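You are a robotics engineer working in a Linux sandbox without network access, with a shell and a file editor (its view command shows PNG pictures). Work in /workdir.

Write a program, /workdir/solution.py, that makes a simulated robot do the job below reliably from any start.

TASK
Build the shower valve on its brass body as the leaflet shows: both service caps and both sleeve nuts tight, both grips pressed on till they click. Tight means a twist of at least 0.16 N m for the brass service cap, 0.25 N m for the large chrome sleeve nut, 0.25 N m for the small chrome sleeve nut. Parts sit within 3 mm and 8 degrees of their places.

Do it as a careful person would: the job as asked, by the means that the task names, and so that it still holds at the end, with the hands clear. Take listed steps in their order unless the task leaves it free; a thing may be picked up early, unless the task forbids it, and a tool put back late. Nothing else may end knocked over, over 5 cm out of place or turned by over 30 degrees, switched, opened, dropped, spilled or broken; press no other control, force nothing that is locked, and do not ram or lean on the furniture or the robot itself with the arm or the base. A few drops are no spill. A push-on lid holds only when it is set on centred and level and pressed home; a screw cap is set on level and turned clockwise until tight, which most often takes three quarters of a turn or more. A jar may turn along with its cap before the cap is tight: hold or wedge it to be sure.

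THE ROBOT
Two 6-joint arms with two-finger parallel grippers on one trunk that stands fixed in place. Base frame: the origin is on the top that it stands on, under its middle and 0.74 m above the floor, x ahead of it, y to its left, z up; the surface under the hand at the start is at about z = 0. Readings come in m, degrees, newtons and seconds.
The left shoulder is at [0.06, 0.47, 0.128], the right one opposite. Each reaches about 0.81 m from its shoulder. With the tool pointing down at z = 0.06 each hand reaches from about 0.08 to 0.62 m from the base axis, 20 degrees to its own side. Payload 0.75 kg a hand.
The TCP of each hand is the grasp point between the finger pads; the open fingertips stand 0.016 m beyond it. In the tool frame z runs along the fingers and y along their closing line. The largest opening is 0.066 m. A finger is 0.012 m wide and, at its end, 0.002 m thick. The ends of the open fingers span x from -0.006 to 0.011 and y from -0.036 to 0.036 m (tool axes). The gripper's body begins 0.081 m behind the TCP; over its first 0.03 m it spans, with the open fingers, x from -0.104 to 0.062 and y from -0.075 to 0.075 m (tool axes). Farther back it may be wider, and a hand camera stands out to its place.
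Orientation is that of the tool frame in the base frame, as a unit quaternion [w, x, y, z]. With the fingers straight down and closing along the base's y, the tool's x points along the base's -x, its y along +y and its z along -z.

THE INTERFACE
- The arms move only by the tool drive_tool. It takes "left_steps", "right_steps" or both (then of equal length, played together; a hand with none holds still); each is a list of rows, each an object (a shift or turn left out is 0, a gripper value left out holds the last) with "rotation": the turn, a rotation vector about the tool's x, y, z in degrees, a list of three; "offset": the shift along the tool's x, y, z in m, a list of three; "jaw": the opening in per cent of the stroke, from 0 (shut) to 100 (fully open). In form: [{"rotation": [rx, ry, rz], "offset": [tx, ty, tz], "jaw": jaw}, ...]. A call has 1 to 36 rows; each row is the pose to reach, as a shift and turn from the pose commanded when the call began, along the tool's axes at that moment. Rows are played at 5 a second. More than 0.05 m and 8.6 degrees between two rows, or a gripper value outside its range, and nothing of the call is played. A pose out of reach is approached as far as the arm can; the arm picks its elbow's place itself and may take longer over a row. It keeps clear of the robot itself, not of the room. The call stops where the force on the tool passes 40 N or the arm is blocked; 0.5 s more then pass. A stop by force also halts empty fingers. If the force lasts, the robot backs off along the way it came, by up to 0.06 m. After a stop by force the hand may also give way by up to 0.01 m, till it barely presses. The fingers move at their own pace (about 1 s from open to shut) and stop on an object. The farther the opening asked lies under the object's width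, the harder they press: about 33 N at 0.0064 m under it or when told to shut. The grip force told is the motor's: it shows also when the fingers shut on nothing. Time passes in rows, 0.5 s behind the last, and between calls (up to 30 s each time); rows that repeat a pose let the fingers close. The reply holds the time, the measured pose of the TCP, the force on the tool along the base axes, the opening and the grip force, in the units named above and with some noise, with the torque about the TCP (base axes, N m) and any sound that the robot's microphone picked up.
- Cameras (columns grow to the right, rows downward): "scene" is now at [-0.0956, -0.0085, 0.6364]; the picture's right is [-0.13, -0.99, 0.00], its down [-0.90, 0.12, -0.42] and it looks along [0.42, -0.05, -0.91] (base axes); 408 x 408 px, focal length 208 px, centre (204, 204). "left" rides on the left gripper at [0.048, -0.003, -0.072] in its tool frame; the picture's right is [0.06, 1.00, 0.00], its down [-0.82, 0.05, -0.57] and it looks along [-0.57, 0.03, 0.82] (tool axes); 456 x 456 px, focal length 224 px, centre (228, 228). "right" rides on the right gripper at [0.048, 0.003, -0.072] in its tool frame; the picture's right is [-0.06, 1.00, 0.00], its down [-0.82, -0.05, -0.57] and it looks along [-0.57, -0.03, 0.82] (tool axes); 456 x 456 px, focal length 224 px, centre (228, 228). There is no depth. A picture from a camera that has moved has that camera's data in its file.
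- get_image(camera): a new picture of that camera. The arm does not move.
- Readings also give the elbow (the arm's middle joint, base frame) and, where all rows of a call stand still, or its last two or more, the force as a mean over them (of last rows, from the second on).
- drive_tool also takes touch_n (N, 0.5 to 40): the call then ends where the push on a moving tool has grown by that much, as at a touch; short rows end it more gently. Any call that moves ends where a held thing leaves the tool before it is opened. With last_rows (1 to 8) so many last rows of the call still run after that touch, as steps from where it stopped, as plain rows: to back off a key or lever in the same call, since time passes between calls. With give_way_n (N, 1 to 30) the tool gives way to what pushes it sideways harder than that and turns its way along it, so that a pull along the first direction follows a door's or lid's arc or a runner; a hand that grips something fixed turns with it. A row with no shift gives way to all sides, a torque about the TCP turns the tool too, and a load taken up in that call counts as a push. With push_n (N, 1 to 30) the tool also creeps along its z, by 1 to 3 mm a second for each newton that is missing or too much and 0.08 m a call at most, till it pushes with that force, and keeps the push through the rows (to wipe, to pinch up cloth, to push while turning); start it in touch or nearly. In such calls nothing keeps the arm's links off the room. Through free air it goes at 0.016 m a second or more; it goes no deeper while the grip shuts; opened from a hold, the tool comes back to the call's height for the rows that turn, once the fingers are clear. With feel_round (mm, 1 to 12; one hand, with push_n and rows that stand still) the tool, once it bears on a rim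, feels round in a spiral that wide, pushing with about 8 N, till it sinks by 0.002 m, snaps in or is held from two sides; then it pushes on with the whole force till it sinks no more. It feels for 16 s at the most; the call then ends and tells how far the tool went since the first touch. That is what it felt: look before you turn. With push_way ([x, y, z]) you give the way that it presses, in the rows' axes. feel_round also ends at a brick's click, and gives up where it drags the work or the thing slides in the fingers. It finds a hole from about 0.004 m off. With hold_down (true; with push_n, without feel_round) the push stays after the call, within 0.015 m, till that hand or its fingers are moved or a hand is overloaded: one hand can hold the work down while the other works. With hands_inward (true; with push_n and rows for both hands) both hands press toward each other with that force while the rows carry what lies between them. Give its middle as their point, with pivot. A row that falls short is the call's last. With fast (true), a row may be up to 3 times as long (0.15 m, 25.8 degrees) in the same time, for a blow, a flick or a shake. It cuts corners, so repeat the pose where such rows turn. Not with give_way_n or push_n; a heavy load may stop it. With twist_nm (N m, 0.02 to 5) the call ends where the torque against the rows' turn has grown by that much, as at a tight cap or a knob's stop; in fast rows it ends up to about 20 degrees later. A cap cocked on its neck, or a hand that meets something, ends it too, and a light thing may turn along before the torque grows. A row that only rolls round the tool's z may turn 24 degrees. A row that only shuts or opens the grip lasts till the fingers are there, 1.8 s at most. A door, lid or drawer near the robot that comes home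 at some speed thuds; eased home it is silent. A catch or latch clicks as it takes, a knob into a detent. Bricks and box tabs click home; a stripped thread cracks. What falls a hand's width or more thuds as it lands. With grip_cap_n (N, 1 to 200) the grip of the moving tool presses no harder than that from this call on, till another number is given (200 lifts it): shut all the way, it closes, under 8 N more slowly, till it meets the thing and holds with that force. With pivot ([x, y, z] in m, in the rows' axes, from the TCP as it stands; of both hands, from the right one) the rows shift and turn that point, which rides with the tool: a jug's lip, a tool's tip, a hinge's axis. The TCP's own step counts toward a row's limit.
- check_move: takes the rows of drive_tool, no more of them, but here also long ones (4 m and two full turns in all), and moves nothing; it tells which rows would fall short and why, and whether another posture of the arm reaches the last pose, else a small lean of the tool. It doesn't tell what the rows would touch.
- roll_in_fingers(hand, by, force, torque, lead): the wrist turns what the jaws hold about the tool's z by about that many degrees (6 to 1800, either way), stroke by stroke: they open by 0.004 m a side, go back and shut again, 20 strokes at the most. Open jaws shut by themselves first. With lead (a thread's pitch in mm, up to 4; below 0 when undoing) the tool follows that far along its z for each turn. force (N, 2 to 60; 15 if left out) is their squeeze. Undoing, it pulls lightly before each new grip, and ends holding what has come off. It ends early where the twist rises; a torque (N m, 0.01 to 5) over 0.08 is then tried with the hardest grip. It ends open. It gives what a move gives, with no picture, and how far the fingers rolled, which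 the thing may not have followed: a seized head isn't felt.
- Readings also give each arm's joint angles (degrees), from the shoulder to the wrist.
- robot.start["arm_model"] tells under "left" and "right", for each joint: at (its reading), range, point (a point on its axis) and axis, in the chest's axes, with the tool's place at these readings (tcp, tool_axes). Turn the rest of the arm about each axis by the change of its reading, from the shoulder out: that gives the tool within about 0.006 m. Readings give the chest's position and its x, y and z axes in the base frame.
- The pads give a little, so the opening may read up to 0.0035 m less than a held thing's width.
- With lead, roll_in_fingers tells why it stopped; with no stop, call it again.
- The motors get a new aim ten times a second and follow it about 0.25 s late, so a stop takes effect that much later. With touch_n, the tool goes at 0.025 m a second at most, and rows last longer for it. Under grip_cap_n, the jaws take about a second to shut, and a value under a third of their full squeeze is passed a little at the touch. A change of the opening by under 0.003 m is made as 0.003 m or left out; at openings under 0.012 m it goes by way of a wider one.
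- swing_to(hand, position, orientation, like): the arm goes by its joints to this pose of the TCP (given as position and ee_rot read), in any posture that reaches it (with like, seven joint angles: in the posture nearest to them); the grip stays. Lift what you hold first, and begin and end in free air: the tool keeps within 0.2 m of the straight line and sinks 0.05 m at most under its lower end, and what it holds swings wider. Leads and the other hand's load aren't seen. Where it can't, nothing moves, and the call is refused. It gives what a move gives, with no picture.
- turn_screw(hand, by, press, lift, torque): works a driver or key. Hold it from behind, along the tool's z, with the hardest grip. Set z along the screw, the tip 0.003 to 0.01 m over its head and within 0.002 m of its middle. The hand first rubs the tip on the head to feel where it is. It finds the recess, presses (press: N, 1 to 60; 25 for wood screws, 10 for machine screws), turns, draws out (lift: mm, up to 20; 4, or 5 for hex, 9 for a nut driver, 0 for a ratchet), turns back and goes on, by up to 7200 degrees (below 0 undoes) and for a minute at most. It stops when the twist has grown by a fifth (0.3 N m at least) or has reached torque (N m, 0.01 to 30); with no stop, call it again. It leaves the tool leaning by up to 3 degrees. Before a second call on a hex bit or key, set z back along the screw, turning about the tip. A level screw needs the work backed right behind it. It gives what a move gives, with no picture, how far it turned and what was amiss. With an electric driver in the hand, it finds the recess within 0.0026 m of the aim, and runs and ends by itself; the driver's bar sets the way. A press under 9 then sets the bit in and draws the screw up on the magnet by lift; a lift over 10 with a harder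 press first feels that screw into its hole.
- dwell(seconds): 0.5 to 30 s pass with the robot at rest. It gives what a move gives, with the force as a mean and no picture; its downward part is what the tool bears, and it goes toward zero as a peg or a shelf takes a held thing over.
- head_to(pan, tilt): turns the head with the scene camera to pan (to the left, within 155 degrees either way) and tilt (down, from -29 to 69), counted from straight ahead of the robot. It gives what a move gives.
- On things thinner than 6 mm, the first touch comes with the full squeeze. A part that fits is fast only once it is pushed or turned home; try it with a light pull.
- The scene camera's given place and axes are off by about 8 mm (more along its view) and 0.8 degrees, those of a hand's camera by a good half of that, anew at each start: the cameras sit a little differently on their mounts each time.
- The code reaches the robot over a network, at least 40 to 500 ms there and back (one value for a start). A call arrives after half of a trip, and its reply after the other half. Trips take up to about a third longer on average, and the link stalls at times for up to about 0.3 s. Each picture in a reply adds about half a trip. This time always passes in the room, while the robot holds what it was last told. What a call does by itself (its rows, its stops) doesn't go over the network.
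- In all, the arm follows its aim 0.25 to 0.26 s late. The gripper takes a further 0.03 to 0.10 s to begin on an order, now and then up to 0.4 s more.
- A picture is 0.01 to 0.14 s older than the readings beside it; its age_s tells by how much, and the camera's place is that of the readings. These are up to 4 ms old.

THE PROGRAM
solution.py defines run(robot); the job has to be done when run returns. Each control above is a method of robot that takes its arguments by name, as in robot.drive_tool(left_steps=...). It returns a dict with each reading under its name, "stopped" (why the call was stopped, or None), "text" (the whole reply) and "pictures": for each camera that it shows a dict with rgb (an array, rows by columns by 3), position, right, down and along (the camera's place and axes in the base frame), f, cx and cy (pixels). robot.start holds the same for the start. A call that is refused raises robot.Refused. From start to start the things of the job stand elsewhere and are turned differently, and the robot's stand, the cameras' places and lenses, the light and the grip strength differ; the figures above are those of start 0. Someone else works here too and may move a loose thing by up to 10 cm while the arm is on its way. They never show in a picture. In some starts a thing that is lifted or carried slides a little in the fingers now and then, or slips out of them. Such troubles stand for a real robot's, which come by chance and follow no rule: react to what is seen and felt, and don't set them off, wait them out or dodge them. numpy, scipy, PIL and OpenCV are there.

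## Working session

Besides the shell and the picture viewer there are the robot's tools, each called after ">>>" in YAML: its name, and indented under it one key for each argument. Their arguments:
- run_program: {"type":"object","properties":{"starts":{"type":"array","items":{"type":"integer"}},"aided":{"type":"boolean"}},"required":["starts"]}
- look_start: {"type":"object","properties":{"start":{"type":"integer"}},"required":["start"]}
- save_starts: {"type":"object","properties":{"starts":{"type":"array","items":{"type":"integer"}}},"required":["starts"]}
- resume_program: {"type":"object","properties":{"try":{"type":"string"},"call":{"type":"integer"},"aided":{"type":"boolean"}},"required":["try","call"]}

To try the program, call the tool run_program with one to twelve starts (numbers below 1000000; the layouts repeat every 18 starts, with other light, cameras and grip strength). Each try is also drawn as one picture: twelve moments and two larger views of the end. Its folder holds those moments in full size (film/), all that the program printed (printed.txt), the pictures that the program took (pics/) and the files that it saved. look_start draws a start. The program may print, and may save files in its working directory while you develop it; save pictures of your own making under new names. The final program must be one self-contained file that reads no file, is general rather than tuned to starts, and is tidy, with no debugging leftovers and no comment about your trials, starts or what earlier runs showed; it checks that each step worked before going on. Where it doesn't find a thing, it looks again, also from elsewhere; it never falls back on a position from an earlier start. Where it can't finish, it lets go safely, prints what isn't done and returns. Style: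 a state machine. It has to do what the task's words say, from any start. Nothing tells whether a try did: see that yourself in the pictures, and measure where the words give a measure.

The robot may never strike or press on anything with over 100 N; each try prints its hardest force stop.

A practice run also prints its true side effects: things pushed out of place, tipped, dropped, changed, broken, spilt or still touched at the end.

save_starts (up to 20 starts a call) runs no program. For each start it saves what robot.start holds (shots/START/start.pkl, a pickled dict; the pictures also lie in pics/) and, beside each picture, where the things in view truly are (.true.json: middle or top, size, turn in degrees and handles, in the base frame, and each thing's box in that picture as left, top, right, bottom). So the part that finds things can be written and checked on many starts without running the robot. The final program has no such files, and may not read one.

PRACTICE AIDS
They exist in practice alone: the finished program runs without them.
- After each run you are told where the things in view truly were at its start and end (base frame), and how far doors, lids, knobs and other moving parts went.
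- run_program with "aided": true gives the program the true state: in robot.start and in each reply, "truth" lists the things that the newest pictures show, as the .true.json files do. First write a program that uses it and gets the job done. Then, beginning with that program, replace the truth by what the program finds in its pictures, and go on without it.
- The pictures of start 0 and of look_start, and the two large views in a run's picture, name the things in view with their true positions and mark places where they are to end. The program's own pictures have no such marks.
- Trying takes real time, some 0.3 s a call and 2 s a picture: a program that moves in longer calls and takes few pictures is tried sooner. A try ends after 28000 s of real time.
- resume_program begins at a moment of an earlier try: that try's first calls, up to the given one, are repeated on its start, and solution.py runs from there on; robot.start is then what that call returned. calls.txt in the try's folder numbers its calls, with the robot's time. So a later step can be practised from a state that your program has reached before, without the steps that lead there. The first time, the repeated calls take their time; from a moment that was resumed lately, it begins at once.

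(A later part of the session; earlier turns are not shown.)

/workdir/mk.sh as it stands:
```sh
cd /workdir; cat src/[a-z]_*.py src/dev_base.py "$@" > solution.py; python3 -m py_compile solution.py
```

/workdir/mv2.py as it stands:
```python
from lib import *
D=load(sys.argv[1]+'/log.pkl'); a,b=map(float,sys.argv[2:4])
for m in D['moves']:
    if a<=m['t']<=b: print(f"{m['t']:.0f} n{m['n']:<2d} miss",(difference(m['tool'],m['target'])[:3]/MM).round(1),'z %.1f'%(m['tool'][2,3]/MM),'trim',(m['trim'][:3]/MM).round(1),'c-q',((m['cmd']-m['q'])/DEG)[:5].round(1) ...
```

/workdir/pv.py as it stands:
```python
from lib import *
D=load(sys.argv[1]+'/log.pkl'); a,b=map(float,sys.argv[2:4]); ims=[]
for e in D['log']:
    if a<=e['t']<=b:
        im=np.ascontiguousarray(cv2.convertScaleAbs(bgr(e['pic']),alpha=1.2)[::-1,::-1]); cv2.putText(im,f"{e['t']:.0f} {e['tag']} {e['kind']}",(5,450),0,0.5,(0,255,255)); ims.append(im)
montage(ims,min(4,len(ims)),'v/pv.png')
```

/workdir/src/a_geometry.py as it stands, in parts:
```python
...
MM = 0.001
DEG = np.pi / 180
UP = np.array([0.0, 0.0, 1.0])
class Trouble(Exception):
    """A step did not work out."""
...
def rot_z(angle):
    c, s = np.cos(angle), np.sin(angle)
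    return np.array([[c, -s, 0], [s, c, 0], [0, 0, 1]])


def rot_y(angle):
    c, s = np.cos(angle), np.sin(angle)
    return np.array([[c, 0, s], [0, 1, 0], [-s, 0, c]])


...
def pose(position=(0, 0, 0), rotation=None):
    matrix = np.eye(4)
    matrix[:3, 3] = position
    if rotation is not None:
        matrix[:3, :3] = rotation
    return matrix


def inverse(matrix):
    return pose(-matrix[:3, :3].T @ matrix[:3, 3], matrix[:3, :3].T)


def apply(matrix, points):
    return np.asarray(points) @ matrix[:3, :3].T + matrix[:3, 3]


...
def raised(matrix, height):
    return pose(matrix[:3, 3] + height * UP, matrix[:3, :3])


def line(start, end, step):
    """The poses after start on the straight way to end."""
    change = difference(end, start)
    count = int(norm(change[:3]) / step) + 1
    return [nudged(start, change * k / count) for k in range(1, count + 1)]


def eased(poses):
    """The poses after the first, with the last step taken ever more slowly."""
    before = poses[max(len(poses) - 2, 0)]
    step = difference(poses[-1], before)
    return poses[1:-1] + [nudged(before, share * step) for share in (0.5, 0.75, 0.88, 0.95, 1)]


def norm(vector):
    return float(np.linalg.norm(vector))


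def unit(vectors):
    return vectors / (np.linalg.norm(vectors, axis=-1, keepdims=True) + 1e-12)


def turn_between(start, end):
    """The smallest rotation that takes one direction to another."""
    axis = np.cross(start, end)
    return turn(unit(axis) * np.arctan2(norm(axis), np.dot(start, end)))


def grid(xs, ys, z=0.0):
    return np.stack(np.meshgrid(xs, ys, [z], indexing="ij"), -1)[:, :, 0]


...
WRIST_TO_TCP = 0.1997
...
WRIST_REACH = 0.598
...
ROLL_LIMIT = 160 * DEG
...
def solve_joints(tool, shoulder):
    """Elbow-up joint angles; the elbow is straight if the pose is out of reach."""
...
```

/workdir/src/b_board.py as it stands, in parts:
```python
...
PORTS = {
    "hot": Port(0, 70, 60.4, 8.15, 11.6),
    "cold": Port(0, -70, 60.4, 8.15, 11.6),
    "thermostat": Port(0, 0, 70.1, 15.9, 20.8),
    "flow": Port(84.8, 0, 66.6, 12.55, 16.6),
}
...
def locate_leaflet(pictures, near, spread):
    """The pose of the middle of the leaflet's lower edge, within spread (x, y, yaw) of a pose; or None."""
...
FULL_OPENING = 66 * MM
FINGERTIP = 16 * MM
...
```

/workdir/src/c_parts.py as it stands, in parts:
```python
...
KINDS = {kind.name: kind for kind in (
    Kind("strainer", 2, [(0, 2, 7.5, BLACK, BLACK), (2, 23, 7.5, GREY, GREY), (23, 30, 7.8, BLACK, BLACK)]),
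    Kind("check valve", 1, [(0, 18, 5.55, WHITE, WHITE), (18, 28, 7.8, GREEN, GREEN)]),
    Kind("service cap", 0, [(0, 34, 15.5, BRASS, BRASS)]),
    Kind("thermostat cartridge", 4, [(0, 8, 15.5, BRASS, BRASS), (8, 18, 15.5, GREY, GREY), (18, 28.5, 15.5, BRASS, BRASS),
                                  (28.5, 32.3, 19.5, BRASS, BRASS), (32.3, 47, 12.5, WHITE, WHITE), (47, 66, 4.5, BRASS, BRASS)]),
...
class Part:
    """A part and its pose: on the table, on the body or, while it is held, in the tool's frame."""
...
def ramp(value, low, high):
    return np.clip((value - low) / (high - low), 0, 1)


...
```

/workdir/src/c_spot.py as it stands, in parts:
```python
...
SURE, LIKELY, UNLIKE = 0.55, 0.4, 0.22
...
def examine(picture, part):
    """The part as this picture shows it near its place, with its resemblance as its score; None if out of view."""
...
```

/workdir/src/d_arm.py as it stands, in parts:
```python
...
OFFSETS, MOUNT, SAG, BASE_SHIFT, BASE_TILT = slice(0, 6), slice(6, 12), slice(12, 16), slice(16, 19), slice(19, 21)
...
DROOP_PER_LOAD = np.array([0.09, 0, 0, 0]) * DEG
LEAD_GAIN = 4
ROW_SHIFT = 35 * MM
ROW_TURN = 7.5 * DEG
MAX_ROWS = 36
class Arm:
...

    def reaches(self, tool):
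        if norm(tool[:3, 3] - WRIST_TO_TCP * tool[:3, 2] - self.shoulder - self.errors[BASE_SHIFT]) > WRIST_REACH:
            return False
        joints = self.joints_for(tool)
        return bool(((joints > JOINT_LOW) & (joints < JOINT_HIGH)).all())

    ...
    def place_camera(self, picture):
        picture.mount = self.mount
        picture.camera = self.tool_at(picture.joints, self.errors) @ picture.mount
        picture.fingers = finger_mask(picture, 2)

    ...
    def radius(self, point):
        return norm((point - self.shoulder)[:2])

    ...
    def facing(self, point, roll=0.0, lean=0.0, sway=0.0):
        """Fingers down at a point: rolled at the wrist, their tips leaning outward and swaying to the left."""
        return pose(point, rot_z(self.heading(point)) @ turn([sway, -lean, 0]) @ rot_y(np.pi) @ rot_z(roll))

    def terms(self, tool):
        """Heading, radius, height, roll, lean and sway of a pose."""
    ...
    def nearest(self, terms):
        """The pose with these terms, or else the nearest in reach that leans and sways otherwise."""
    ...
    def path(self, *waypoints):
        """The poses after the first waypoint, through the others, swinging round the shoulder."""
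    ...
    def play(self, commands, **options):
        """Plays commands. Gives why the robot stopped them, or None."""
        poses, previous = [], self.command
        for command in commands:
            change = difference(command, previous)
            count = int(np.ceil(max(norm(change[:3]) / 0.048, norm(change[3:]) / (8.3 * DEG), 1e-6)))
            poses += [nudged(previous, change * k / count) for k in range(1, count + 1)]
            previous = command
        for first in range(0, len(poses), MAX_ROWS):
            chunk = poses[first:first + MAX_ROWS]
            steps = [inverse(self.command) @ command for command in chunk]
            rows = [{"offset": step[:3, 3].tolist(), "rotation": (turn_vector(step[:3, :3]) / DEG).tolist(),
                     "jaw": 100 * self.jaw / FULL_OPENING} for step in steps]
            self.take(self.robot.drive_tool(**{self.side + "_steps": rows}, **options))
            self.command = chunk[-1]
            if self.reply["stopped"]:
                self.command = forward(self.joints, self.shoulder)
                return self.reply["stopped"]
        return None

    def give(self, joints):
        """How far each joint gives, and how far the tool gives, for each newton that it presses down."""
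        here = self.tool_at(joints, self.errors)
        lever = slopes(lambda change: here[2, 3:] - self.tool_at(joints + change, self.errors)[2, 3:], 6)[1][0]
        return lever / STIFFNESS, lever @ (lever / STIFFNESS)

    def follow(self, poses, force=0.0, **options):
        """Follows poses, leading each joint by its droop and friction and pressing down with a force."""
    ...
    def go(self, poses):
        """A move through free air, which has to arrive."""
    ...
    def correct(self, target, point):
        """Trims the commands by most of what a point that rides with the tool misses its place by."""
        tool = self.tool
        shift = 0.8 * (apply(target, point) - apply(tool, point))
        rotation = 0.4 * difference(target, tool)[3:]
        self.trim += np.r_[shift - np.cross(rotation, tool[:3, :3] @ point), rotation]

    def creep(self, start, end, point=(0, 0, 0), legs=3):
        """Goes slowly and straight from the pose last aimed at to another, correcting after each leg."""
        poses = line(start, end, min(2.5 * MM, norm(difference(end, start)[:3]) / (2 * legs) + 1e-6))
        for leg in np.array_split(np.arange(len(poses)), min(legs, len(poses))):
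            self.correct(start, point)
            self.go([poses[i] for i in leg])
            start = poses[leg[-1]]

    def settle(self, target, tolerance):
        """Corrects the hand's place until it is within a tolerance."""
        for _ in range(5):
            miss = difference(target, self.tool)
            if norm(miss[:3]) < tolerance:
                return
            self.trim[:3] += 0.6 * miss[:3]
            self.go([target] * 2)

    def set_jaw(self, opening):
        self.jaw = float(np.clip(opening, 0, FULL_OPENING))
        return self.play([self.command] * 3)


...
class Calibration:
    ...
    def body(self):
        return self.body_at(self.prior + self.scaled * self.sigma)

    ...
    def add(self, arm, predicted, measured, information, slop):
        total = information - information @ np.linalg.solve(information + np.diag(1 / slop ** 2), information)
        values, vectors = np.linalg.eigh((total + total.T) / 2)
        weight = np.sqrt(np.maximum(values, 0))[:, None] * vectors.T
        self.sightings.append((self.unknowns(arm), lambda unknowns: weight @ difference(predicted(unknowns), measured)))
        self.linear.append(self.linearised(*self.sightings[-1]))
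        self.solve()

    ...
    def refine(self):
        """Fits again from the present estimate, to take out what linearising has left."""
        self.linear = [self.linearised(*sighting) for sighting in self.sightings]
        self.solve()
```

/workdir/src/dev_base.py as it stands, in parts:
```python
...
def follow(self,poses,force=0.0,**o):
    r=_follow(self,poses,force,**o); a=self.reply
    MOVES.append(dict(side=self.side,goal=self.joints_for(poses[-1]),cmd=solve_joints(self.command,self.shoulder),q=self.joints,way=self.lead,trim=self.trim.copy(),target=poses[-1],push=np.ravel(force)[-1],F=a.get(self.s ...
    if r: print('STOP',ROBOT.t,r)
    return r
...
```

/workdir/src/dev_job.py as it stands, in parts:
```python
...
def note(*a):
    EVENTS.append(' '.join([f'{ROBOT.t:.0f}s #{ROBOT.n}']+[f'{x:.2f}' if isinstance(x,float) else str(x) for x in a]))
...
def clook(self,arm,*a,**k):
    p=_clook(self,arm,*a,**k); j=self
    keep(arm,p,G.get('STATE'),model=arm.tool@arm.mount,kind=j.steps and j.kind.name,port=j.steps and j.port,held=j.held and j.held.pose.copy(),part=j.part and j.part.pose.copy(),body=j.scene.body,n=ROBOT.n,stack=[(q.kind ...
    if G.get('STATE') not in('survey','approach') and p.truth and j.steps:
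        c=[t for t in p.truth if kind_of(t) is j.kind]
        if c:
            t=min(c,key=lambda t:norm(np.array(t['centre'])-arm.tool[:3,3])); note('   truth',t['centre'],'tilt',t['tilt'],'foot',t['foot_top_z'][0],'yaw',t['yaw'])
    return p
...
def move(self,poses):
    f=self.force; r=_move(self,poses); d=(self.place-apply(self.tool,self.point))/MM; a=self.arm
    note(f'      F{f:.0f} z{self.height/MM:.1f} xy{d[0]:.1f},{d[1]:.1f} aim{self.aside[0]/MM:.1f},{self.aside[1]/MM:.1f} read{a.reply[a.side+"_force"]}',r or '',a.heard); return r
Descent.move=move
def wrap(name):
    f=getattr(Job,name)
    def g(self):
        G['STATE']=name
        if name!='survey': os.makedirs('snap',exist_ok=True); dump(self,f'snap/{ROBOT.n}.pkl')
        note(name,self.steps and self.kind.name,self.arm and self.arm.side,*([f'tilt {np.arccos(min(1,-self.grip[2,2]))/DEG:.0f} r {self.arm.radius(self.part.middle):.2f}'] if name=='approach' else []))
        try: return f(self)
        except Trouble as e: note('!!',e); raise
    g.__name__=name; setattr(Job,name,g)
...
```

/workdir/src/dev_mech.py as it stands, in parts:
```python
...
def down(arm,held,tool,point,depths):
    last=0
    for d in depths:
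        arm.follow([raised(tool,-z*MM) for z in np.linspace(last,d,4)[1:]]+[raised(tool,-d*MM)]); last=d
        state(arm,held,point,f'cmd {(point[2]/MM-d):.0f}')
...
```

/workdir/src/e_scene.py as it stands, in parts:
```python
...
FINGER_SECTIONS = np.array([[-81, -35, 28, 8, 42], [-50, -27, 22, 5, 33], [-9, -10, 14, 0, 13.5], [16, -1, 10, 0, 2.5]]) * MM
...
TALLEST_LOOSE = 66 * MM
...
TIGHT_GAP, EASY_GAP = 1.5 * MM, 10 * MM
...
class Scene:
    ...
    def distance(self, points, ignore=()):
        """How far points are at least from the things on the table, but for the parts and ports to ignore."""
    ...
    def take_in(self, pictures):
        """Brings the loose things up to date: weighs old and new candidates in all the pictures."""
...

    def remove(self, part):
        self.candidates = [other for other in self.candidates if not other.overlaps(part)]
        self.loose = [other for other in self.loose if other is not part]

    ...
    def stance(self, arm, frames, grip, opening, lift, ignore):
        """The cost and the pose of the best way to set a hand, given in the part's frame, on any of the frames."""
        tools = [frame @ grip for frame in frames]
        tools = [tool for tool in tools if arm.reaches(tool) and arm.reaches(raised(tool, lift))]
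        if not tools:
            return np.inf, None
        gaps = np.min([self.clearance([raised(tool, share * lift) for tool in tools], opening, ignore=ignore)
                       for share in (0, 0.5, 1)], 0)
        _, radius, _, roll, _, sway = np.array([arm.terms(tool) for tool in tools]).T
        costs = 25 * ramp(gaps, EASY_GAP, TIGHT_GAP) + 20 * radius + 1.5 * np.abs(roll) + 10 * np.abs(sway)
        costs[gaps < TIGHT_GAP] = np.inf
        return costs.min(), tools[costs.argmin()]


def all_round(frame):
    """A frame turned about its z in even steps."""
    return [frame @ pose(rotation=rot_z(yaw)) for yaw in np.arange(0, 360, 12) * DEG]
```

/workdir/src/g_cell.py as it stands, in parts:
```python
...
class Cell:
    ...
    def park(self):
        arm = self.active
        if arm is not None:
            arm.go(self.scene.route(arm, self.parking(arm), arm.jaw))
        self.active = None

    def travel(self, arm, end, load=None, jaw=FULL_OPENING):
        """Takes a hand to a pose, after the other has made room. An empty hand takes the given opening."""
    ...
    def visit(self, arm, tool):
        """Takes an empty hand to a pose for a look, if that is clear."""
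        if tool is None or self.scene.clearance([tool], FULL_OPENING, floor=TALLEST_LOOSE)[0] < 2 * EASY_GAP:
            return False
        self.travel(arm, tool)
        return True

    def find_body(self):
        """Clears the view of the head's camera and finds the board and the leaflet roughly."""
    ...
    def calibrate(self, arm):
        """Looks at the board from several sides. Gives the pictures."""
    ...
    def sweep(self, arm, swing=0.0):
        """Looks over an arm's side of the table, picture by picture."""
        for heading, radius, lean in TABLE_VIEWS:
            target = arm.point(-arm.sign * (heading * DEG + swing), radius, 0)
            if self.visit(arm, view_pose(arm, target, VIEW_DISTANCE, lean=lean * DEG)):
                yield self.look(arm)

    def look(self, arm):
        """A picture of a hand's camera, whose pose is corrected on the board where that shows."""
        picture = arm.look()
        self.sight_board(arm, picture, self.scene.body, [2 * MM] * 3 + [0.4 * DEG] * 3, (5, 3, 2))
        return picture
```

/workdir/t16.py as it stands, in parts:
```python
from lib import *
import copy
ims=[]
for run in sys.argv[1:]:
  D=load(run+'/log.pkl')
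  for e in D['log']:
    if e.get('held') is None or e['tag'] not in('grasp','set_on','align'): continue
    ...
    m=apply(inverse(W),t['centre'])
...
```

View /workdir/v/held.png

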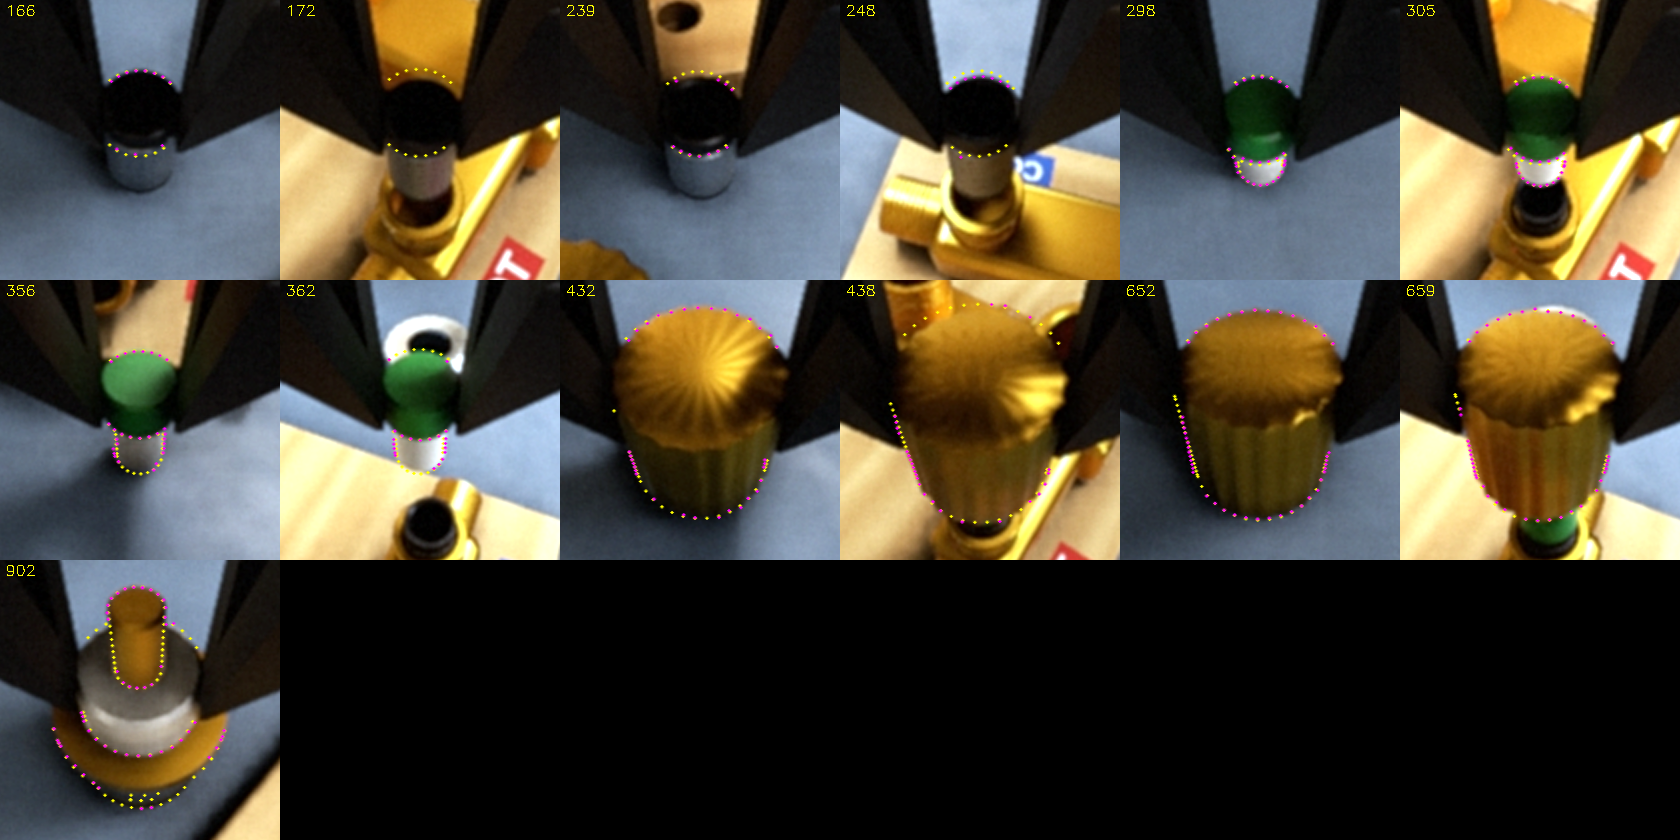

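```bash
cd /workdir
cat > src/h_skills.py <<'E'


# --------------------------------------------------------------------------
# Work in touch: setting a part on, pressing it home and screwing it tight.
# --------------------------------------------------------------------------

STEP_FORCE, LIGHT_FORCE, HARDEST_READING = 4.0, 3.0, 36.0
SEARCH_PITCH, SEARCH_TURNS = 1.1 * MM, 4
THREAD_PITCH, FREE_TURNING = 1.5 * MM, 930 * DEG
SCREW_FORCE = 4.0
TWIST_STIFFNESS = 0.13 / DEG


def carrying(tool, held, place):
    """The pose nearest to tool in which the hand holds a part at a place."""
    rotation = turn_between((tool @ held.pose)[:3, 2], place[:3, 2]) @ tool[:3, :3]
    return pose(place[:3, 3] - rotation @ held.pose[:3, 3], rotation)


class Descent:
    """A hand that goes down a vertical line with a limited force. Heights are those of a point that rides with it."""

    def __init__(self, arm, tool, point):
        self.arm, self.tool, self.point = arm, tool, np.asarray(point)
        self.aim = apply(tool, self.point)
        self.give = arm.give(arm.joints)[1]
        self.step = float(np.clip(STEP_FORCE * self.give, 2 * MM, 4 * MM))
        self.force = 0.0

    @property
    def place(self):
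        return apply(self.arm.tool, self.point)

    @property
    def height(self):
        return self.place[2]

    def move(self, aims):
        """Takes the point through these aims. Gives why the robot stopped it, or None."""
        poses = [pose(aim - self.tool[:3, :3] @ self.point, self.tool[:3, :3]) for aim in aims]
        stopped = self.arm.follow(poses + poses[-1:], self.force)
        self.aim = aims[-1]
        if stopped:
            self.force, self.aim = 0.0, self.place
        return stopped

    def sink(self, floor, limit, enough=lambda: False):
        """Goes down to a height or until the limit of the force does no more. Tells whether it got there."""
        stalls = 0
        while self.height > floor and not enough():
            before = self.height
            drop = max(self.aim[2] - max(before - self.step, floor - 2 * MM), 0)
            if self.move([self.aim - drop / 2 * UP, self.aim - drop * UP]):
                return False
            if before - self.height > 0.3 * self.step:
                stalls = 0
                self.force = max(self.force - max(self.aim[2] - self.height, 0) / self.give, 0)
                continue
            room = HARDEST_READING - norm(self.arm.reply[self.arm.side + "_force"])
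            rise = min(limit - self.force, max(limit / 4, LIGHT_FORCE), room)
            self.force += max(rise, 0)
            stalls += rise < 1 and before - self.height < 0.4 * MM
            if stalls >= (1 if limit < 10 else 2):
                return False
        return True

    def feel_round(self):
        """Slides in a spiral on the rim that the part stands on. Tells whether it sank in."""
        rim, centre = self.height, self.aim
        for turns in np.array_split(np.arange(1, 12 * SEARCH_TURNS + 1) / 12, 4 * SEARCH_TURNS):
            if self.move([centre + rot_z(2 * np.pi * t) @ [SEARCH_PITCH * (t + 0.4), 0, 0] for t in turns]):
                return False
            if self.height < rim - 1.2 * MM:
                self.aim = np.r_[self.place[:2], self.aim[2]]
                return True
        self.move([centre])
        return False

    def enter(self, entered):
        """Goes down past every rim, feeling round where it catches. Tells whether it is past them."""
        for _ in range(4):
            if self.sink(entered, LIGHT_FORCE):
                return True
            if not self.feel_round():
                return False
        return False

    def ease(self):
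        if self.force:
            self.force = 0.0
            self.move([self.aim])


class Screwing:
    """A hand that turns a cap or a nut clockwise, stroke by stroke."""

    def __init__(self, arm, place, handling):
        self.arm, self.place, self.handling = arm, place, handling
        self.turned = 0.0
        self.aim = -ROLL_LIMIT

    @property
    def roll(self):
        return self.arm.terms(self.arm.tool)[3]

    @property
    def twist(self):
        reply = self.arm.reply
        return reply.get(self.arm.side + "_mean torque", reply[self.arm.side + "_torque"])[2]

    def roll_to(self, end, step, force, **options):
        rolls = np.linspace(self.aim, end, int(abs(end - self.aim) / step) + 2)[1:]
        stopped = self.arm.follow([self.arm.facing(self.place, roll) for roll in [*rolls, end]], force, **options)
        self.aim = end
        if stopped:
            self.arm.command = self.arm.command @ pose(rotation=rot_z(self.twist / TWIST_STIFFNESS))
            self.aim = self.roll
        return stopped

    def stroke(self):
        """Turns until the wrist is at its end or the thread resists. Tells whether it resists."""
        start = self.roll
        quick = np.clip(start + FREE_TURNING - self.turned, start, ROLL_LIMIT - 15 * DEG)
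        stopped = (self.roll_to(quick, 14 * DEG, SCREW_FORCE, twist_nm=0.14)
                   or self.roll_to(ROLL_LIMIT - 15 * DEG, 5 * DEG, SCREW_FORCE, twist_nm=0.12))
        self.turned += self.roll - start
        return bool(stopped)

    def load(self):
        """Twists harder, step by step, until it is amply tight or the fingers slip. Gives the highest twist."""
        highest, start = 0.0, self.roll
        while highest < 1.6 * self.handling.torque + 0.05 and self.aim < min(start + 14 * DEG, ROLL_LIMIT):
            self.roll_to(self.aim + 1.2 * DEG, DEG, SCREW_FORCE)
            highest = max(highest, self.twist)
        self.turned += self.roll - start
        self.roll_to(self.roll + 0.3 * DEG, 5 * DEG, 0)
        return highest

    def tighten(self):
        """Gives the twist that was reached, with the fingers open again."""
        arm, twist, home = self.arm, 0.0, self.place
        for _ in range(7):
            arm.set_jaw(0)
            if abs(arm.opening - self.handling.width) > WIDTH_PLAY:
                raise Trouble("the fingers did not close on it")
            twist = self.load() if self.stroke() else 0.0
            arm.set_jaw(self.handling.opening)
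            arm.resync_roll()
            if twist > self.handling.torque + 0.05:
                break
            self.place = home - THREAD_PITCH * min(self.turned / (2 * np.pi), 3) * UP
            self.roll_to(-ROLL_LIMIT, 22 * DEG, 0)
            arm.correct(arm.facing(self.place, self.aim), np.zeros(3))
            arm.go([arm.facing(self.place, self.aim)])
        return twist
E
cat > src/f_plan.py <<'E'


# --------------------------------------------------------------------------
# How each kind of part is held and fitted, and where the hand stands for it.
# --------------------------------------------------------------------------

class Handling:
    """Heights are in mm: of the fingertips above the part's foot, or of its foot above the table.

    hold: the part's width where it is held, the fingertips' height and the top of that tier
    heights: where it can first touch, where it is past every rim, where it rests when set on, and its seat
    push: for a push fit, the opening and the height at which the fingertips press, and the force in N
    torque: for a thread, the twist in N m that counts as tight
    """

    def __init__(self, hold, heights, push=(0, 0, 0), torque=None, clicks=False):
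        self.width, self.tip, self.shoulder = np.array(hold) * MM
        self.touch, self.entered, self.rest, self.seat = np.array(heights) * MM
        self.push_opening, self.push_height, self.push_force = push[0] * MM, push[1] * MM, push[2]
        self.torque, self.clicks = torque, clicks
        self.opening = min(self.width + 16 * MM, FULL_OPENING)

    def grip(self, tilt):
        """The tool's pose in the part's frame, tilted about the fingers' closing line with the camera down."""
        rotation = rot_y(np.pi - tilt)
        overlap = min(self.shoulder - self.tip, 12 * MM)
        position = -rotation @ [PAD_X, 0, FINGERTIP - overlap / 2]
        corners = np.array([[x, 0, FINGERTIP] for x in FINGER_SECTIONS[-1, 1:3]]) @ rotation.T
        position[2] = self.tip - corners[:, 2].min()
        return pose(position, rotation)


PAD_X = 3 * MM
WIDTH_PLAY = 3.5 * MM
HANDLING = {
    "strainer": Handling((15.6, 21, 30), (61.4, 55, 43, 42), push=(10, 30, 6)),
    "check valve": Handling((15.6, 19.5, 28), (72, 65, 55, 54), push=(6, 28, 6)),
    "service cap": Handling((31, 14, 34), (61.4, 59.3, 57, 52), torque=0.16),
    "thermostat cartridge": Handling((25, 34.5, 47), (71, 68.7, 43, 43), push=(13, 47, 30)),
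    "flow cartridge": Handling((19.4, 30.5, 39), (67.6, 65.4, 43, 43), push=(11, 39, 30)),
    "large nut": Handling((51, 6, 22), (88, 66.5, 63, 58), torque=0.25),
    "small nut": Handling((42.5, 6, 22), (80, 63, 59.5, 55), torque=0.25),
    "stop ring": Handling((39.7, 2.5, 9), (90, 86, 81, 80), push=(30, 9, 16)),
    "temperature grip": Handling((45, 10, 28), (109, 100, 90, 90), push=(6, 28, 30), clicks=True),
    "flow grip": Handling((37, 10, 28), (101, 92, 82.5, 82.5), push=(6, 28, 30), clicks=True),
}
LEAFLET_STEPS = (
    ("strainer", "hot"), ("strainer", "cold"), ("check valve", "hot"), ("check valve", "cold"),
    ("service cap", "hot"), ("service cap", "cold"), ("thermostat cartridge", "thermostat"),
    ("flow cartridge", "flow"), ("large nut", "thermostat"), ("small nut", "flow"), ("stop ring", "thermostat"),
    ("temperature grip", "thermostat"), ("flow grip", "flow"),
)
TILTS = np.array([0, 8, -8, 16, -16, 24, -24, 32]) * DEG
TILT_COST, RELAY_COST = 0.6 / DEG, 20
HOVER_GAP = 12 * MM


def pick_lift(kind):
    """How far above its grip the hand hovers, so that the fingertips are clear of the part."""
    return kind.height - HANDLING[kind.name].tip + HOVER_GAP


def stack_top(scene, port):
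    return max([PORTS[port].edge_height + MM] + [part.pose[2, 3] + part.kind.height for part in scene.stacks[port]])


def pick_stance(scene, arm, part, grip):
    return scene.stance(arm, all_round(part.pose), grip, HANDLING[part.kind.name].opening, pick_lift(part.kind), [part])


def port_stance(scene, arm, kind, port, grip):
    """The cost and the pose of the hand that holds a part where it comes to rest on a port."""
    handling = HANDLING[kind.name]
    lift = max(stack_top(scene, port) + 14 * MM - handling.rest, pick_lift(kind))
    cost, tool = scene.stance(arm, all_round(raised(scene.port(port), handling.rest)), grip, handling.opening, lift, [port])
    return 2 * cost, tool


def cheapest(arms, kind, *stances):
    """The cost, arm and grip that do best at all these stances."""
    best = (np.inf, None, None)
    for tilt in TILTS:
        grip = HANDLING[kind.name].grip(tilt)
        for arm in arms:
            cost = TILT_COST * abs(tilt)
            for stance in stances:
                cost += stance(arm, grip)[0] if cost < best[0] else 0
            if cost < best[0]:
                best = cost, arm, grip
    return best


def plan_fetch(scene, part, port):
    """The cost, arm and grip with which a part is best taken, and whether it has to be put down on the way."""
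    def at_part(arm, grip):
        return pick_stance(scene, arm, part, grip)

    def at_port(arm, grip):
        return port_stance(scene, arm, part.kind, port, grip)

    direct = cheapest(scene.arms, part.kind, at_part, at_port)
    cost, arm, grip = cheapest(scene.arms, part.kind, at_part)
    cost += RELAY_COST + cheapest(scene.arms, part.kind, at_port)[0]
    return (*direct, False) if direct[0] <= cost else (cost, arm, grip, True)


def plan_relay(scene, arm, held, port):
    """Where a hand best puts its part down, upright, for the hand that is nearest to the port: its pose, or None."""
    taker = min(scene.arms, key=lambda other: other.radius(scene.port(port)[:3, 3]))
    spots = grid(np.arange(0.1, 0.56, 0.02), np.arange(-0.5, 0.51, 0.02)).reshape(-1, 3)
    room = scene.distance(spots + 8 * MM * UP) - held.kind.radius
    reach = np.array([[hand.radius(spot) for hand in (arm, taker)] for spot in spots])
    ranks = 4 * np.abs(reach - 0.36).max(1) + ramp(room, 50 * MM, 10 * MM) + 10 * (room < 15 * MM)
    results = []
    for spot in spots[ranks.argsort()[:12]]:
        part = Part(held.kind, pose(spot))
        cost, tool = pick_stance(scene, arm, part, inverse(held.pose))
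        results.append((cost + pick_stance(scene, taker, part, HANDLING[held.kind.name].grip(0))[0], tool))
    return min(results, key=lambda result: result[0])[1]


def view_pose(arm, target, distance, roll=0.0, lean=0.0, sway=0.0):
    """A pose from which the hand's camera sees a point clear of the fingers, or None."""
    sight = arm.nominal_mount[:3, 3] + distance * unit(np.array([-0.2, 0, 1]))
    for extra in np.arange(0, 60, 2) * DEG:
        tool = arm.facing(target, roll, lean + extra, sway)
        tool[:3, 3] -= tool[:3, :3] @ sight
        if arm.reaches(tool) and arm.reaches(raised(tool, 20 * MM)):
            return tool
    return None
E
cat > src/i_job.py <<'E'


# --------------------------------------------------------------------------
# The job as a state machine. Each state does its work and names the next.
# --------------------------------------------------------------------------

MAX_SETBACKS = 10
LOOK_HEIGHT = TALLEST_LOOSE + 12 * MM
HELD_SIGMA = [2 * MM, 0.3 * MM, 2 * MM, 0.3 * DEG, 4 * DEG, 0.3 * DEG]


class Job(Cell):
    def __init__(self, robot):
        super().__init__(robot)
        self.steps = [(KINDS[name], port) for name, port in LEAFLET_STEPS]
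        self.setbacks = self.searches = 0
        self.arm = self.part = self.grip = self.held = self.last_place = None
        self.relay = False

    @property
    def kind(self):
        return self.steps[0][0]

    @property
    def port(self):
        return self.steps[0][1]

    @property
    def handling(self):
        return HANDLING[self.kind.name]

    def holds(self):
        return self.arm.jaw == 0 and abs(self.arm.opening - self.handling.width) < WIDTH_PLAY

    def rise(self, height):
        arm = self.arm
        arm.go(line(arm.tool, arm.nearest(arm.terms(raised(arm.tool, height))), 6 * MM))

    def run(self):
        state = self.survey
        while state is not None:
            try:
                state = state()
            except Trouble as trouble:
                print(f"{self.kind.name}, {state.__name__}: {trouble}")
                self.setbacks += 1
                state = self.recover if self.setbacks <= MAX_SETBACKS and self.searches < 3 else None

    # ---- finding

    def survey(self):
        self.find_body()
        shots = [(arm, picture) for arm in self.arms for picture in [*self.calibrate(arm), *self.sweep(arm)]]
        self.calibration.refine()
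        scene, pictures = self.scene, [picture for _, picture in shots]
        scene.body = self.calibration.body
        for arm, picture in shots:
            arm.place_camera(picture)
        leaflet = locate_leaflet(pictures, scene.leaflet, (35 * MM, 35 * MM, 4 * DEG))
        scene.leaflet = scene.leaflet if leaflet is None else leaflet
        scene.take_in(pictures)
        return self.choose

    def wanted(self):
        return [part for part in self.scene.loose if part.kind is self.kind and part.belief > LIKELY]

    def choose(self):
        if not self.steps:
            self.park()
            return None
        plans = [(*plan_fetch(self.scene, part, self.port), part) for part in self.wanted()]
        if not plans:
            return self.search
        _, arm, self.grip, self.relay, self.part = min(plans, key=lambda plan: plan[0] - 100 * plan[4].belief)
        if arm is None:
            raise Trouble("no hand can take it")
        self.arm, self.last_place = arm, self.part.pose[:3, 3]
        return self.approach

    def search(self):
        for picture in self.look_round(self.last_place, self.searches):
            self.scene.take_in([picture])
            if self.wanted():
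                return self.choose
        self.searches += 2
        raise Trouble("it was not found")

    def approach(self):
        arm, part = self.arm, self.part
        tool = pick_stance(self.scene, arm, part, self.grip)[1]
        self.travel(arm, arm.nearest(arm.terms(raised(tool, LOOK_HEIGHT - self.handling.tip))))
        if not self.confirm(LIKELY):
            raise Trouble("it is not where it was")
        return self.grasp

    def confirm(self, score):
        """Looks at the chosen part from near. Tells whether it is there."""
        picture = self.look(self.arm)
        seen = examine(picture, self.part)
        self.scene.take_in([picture])
        if seen is None or seen.score < score or self.part not in self.scene.loose:
            return False
        self.part.pose = seen.pose
        return True

    # ---- fetching

    def grasp(self):
        arm, part, handling = self.arm, self.part, self.handling
        tool = pick_stance(self.scene, arm, part, self.grip)[1]
        if tool is None:
            raise Trouble("there is no room to take it")
        hover = raised(tool, pick_lift(self.kind))
        arm.jaw = handling.opening
        arm.go(eased([arm.tool] + arm.path(arm.tool, hover)))
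        arm.creep(hover, tool, legs=4)
        if not self.confirm(UNLIKE):
            raise Trouble("it is not between the fingers")
        held = inverse(arm.tool) @ part.pose
        miss = apply(held, handling.tip * UP) - apply(inverse(self.grip), handling.tip * UP)
        if (np.abs(miss) > np.array([4, 3, 2.5]) * MM).any():
            raise Trouble(f"the fingers are {miss / MM} mm off")
        arm.set_jaw(0)
        if not self.holds():
            raise Trouble("the fingers did not close on it")
        self.scene.remove(part)
        held = inverse(arm.tool) @ part.pose
        self.held = Part(self.kind, pose(held[:3, 3] * [1, 0, 1], turn_between(UP, unit(held[:3, 2] * [1, 0, 1]))))
        self.look(arm)
        self.rise(pick_lift(self.kind))
        return self.put_down if self.relay else self.carry

    def put_down(self):
        arm, held = self.arm, self.held
        tool = plan_relay(self.scene, arm, held, self.port)
        if tool is None:
            raise Trouble("there is no room to put it down")
        self.travel(arm, arm.nearest(arm.terms(raised(tool, LOOK_HEIGHT))), held)
        self.look(arm)
        start, end = raised(tool, 25 * MM), raised(tool, 5 * MM)
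        arm.go(eased([arm.tool] + arm.path(arm.tool, start)))
        arm.creep(start, end, held.pose[:3, 3])
        descent = Descent(arm, end, held.pose[:3, 3])
        descent.sink(-8 * MM, LIGHT_FORCE)
        self.let_go(descent)
        self.scene.add(Part(self.kind, pose(descent.place * [1, 1, 0])))
        self.rise(pick_lift(self.kind))
        return self.choose

    def let_go(self, descent):
        descent.ease()
        self.arm.set_jaw(self.handling.opening)
        self.held = None

    def carry(self):
        arm, handling = self.arm, self.handling
        tool = port_stance(self.scene, arm, self.kind, self.port, inverse(self.held.pose))[1]
        if tool is None:
            return self.put_down
        self.travel(arm, raised(tool, stack_top(self.scene, self.port) + 16 * MM - handling.rest), self.held)
        return self.set_on

    # ---- fitting

    def set_on(self):
        arm, handling = self.arm, self.handling
        picture = self.look(arm)
        port = arm.tool @ picture.mount @ inverse(picture.camera) @ self.scene.port(self.port)
        foot = self.held.pose[:3, 3]
        start, end = (carrying(arm.tool, self.held, raised(port, height))
                      for height in (stack_top(self.scene, self.port) + 16 * MM, handling.touch + 4.5 * MM))
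        arm.creep(start, end, foot, legs=5)
        descent = Descent(arm, end, foot)
        arm.heard = ""
        entered = descent.enter(handling.entered)
        if handling.torque:
            descent.sink(handling.rest - 6 * MM, 6)
        elif entered or descent.height < handling.entered + 1.5 * MM:
            descent.sink(handling.seat - 8 * MM, handling.push_force, lambda: handling.clicks and "snap" in arm.heard)
        if descent.height > handling.entered + 2 * MM:
            raise Trouble("it caught on the rim")
        self.let_go(descent)
        self.scene.unfitted[self.kind] -= 1
        self.scene.stacks[self.port].append(Part(self.kind, raised(self.scene.port(self.port), handling.rest)))
        self.rise(pick_lift(self.kind))
        return self.inspect

    def inspect(self):
        self.look(self.arm)
        if self.handling.torque:
            return self.tighten
        return self.next_step

    def tighten(self):
        handling, part = self.handling, self.scene.stacks[self.port][-1]
        place = part.pose[:3, 3] * [1, 1, 0] + (handling.rest + handling.tip + FINGERTIP) * UP
        arm = self.arm = min(self.arms, key=lambda arm: arm.radius(place))
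        tool = arm.facing(place, -ROLL_LIMIT)
        hover = raised(tool, stack_top(self.scene, self.port) + HOVER_GAP + FINGERTIP - place[2])
        self.travel(arm, arm.nearest(arm.terms(hover)), jaw=handling.opening)
        self.look(arm)
        arm.creep(hover, tool, legs=5)
        screwing = Screwing(arm, place, handling)
        twist = screwing.tighten()
        self.rise(pick_lift(self.kind))
        self.look(arm)
        part.pose[2, 3] = handling.seat
        print(f"{self.kind.name}: {screwing.turned / DEG:.0f} degrees, {twist:.2f} N m")
        return self.next_step

    def next_step(self):
        self.steps.pop(0)
        self.setbacks = self.searches = 0
        self.last_place = None
        return self.choose

    def recover(self):
        arm = self.arm
        if self.held is not None and self.holds():
            self.rise(20 * MM)
            return self.carry
        if self.held is not None:
            self.last_place = arm.tool[:3, 3] * [1, 1, 0]
        self.held = None
        if arm is not None and arm is self.active:
            arm.set_jaw(max(self.handling.opening, arm.opening))
        return self.choose


def run(robot):
    Job(robot).run()
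E
python3 - <<'E'
s=open('src/d_arm.py').read()
a=s.index('    def settle'); b=s.index('    def set_jaw')
s=s[:a]+'''    def resync_roll(self):
        """With the wrist free, takes out what the command's roll is reckoned wrongly by after a stop."""
        ahead = solve_joints(self.command, self.shoulder)[5] - self.joints[5]
        self.command = self.command @ pose(rotation=rot_z(np.clip(ahead, -0.3 * DEG, 0.3 * DEG) - ahead))

'''+s[b:]
s=s.replace('''            count = int(np.ceil(max(norm(change[:3]) / 0.048, norm(change[3:]) / (8.3 * DEG), 1e-6)))
''','''            only_rolls = np.allclose(command[:3, 2:], previous[:3, 2:], atol=1e-6)
            count = int(np.ceil(max(norm(change[:3]) / 0.048, norm(change[3:]) / ((23 if only_rolls else 8.3) * DEG), 1e-6)))
''')
s=s.replace("shift = 0.8 * (apply","shift = TRIM_GAIN * (apply").replace("LEAD_GAIN = 4\n","LEAD_GAIN = 4\nTRIM_GAIN = np.array([0.75, 0.75, 0.6])\n")
s=s.replace('''    def reaches(self, tool):
        if norm(tool[:3, 3] - WRIST_TO_TCP * tool[:3, 2] - self.shoulder - self.errors[BASE_SHIFT]) > WRIST_REACH:
''','''    def stretch(self, tool):
        """The distance from the shoulder to the wrist."""
        return norm(tool[:3, 3] - WRIST_TO_TCP * tool[:3, 2] - self.shoulder - self.errors[BASE_SHIFT])

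    def reaches(self, tool):
        if self.stretch(tool) > WRIST_REACH:
''')
s=s.replace("return self.play([self.command] * 3)","return self.play([self.command] * 2)")
open('src/d_arm.py','w').write(s)
s=open('src/e_scene.py').read()
s=s.replace('''        costs = 25 * ramp(gaps, EASY_GAP, TIGHT_GAP) + 20 * radius + 1.5 * np.abs(roll) + 10 * np.abs(sway)
''','''        stretch = ramp(np.array([arm.stretch(raised(tool, lift / 2)) for tool in tools]), 0.5, WRIST_REACH)
        costs = 25 * ramp(gaps, EASY_GAP, TIGHT_GAP) + 25 * stretch ** 3 + 10 * radius + np.abs(roll) + 10 * np.abs(sway)
''')
s=s.replace('''    def remove(self, part):''','''    def add(self, part):
        """Takes in a part that the robot has put down."""
        part.score, part.weight = SURE, 20.0
        self.candidates.append(part)
        self.loose.append(part)

    def remove(self, part):''')
open('src/e_scene.py','w').write(s)
s=open('src/g_cell.py').read()
s=s.replace('''    def look(self, arm):''','''    def look_round(self, place, round_number):
        """Looks at a place, if one is given, from several sides, and then over the whole table."""
        arms = sorted(self.arms, key=lambda arm: arm is not self.active)
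        if place is not None:
            arm = min(arms, key=lambda arm: arm.radius(place) + 0.1 * (arm is not self.active))
            for roll in np.array([0, 80, -80, 155]) * DEG:
                if self.visit(arm, view_pose(arm, place, 0.26, roll)):
                    yield self.look(arm)
        for arm in arms:
            yield from self.sweep(arm, (0, 12, -12)[round_number % 3] * DEG)

    def look(self, arm):''')
open('src/g_cell.py','w').write(s)
s=open('src/dev_job.py').read()
s=s.replace("""d=(self.place-apply(self.tool,self.point))/MM; a=self.arm""","""o=apply(self.tool,self.point); d=(self.place-o)/MM; a=self.arm; s=(self.aim-o)/MM""").replace("aim{self.aside[0]/MM:.1f},{self.aside[1]/MM:.1f}","aim{s[0]:.1f},{s[1]:.1f},{self.aim[2]/MM:.1f}")
s=s.replace("""r {self.arm.radius(self.part.middle):.2f}']""","""r {self.arm.radius(self.part.middle):.2f} relay {self.relay}']""")
s=s.replace("""note('   truth',t['centre'],'tilt',t['tilt'],'foot',t['foot_top_z'][0],'yaw',t['yaw'])""","""W=pose(np.r_[np.round((j.scene.body[:2,3]-[0.005,0])/0.05)*0.05+[0.005,0],0])@inverse(j.scene.body)@p.camera@inverse(p.mount)
            note('   truth',t['centre'],'tilt',t['tilt'],'foot',t['foot_top_z'][0]*1000,'yaw',t['yaw'],*(['inhand',((apply(inverse(W),t['centre'])-j.held.middle)/MM).round(1),'tilt %.1f'%(np.arccos(min(1,(W@j.held.pose)[2,2]))/DEG)] if j.held else []))""")
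s=s.replace("def wrap(name):","""_roll=Screwing.roll_to
def roll_to(self,end,step,force,**o):
    r=_roll(self,end,step,force,**o); a=self.arm; note(f'      roll{self.roll/DEG:.1f} aim{self.aim/DEG:.1f} T{self.twist:.2f} op{a.opening/MM:.1f} miss',((a.tool[:3,3]-self.place)/MM).round(1),'STOP' if r else '',a.heard); return r
Screwing.roll_to=roll_to
def wrap(name):""")
open('src/dev_job.py','w').write(s)
s=open('src/dev_base.py').read()
s=s.replace("if r: print('STOP',ROBOT.t,r)","if r and 'torque grew' not in r: print('STOP',ROBOT.t,r[:70])")
open('src/dev_base.py','w').write(s)
E
sh mk.sh src/dev_job.py; cat t7.py
```

```text
exec(open('/workdir/lib.py').read())
import re
L=pickle.load(open('layouts.pkl','rb'))
for n in range(18):
    r=FakeRobot(n); arms=[Arm(r,'left'),Arm(r,'right')]; sc=Scene(arms)
    pic=Picture(r.start['pictures']['scene']); b=locate_board(pic)
    if b is None: print(n,'no board'); continue
    sc.body=b
    for t in L[n]:
        k=kind_of(t); c=np.array(t['centre'])*[1,1,0]
        if k: sc.loose.append(Part(k,pose(c)))
        elif 'holder' in t['name']: sc.holder=pose(c,rot_z(t['yaw']*DEG))
        else: sc.leaflet=pose(c,rot_z((t['yaw']+90)*DEG))@pose([-0.097,0,0])
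    out=[]; t0=time.time()
    for name,port in LEAFLET_STEPS:
        c=[p for p in sc.loose if p.kind.name==name]
        if c:
            plans=[(plan_transfer(sc,p,port),p) for p in c]; (cost,arm,grip),p=min(plans,key=lambda x:x[0][0])
            out.append(f'{name[:2]}{name.split()[-1][0]}:'+(f'{arm.side[0]}{np.degrees(np.arctan2(grip[0,2],-grip[2,2])):.0f}/{cost:.0f}' if arm else 'NONE'))
            sc.loose.remove(p)
        sc.stacks[port].append(Part(KINDS[name],raised(sc.port(port),HANDLING[name].seat)))
    print(n,b[:2,3],' '.join(out),f'{time.time()-t0:.0f}s')
```

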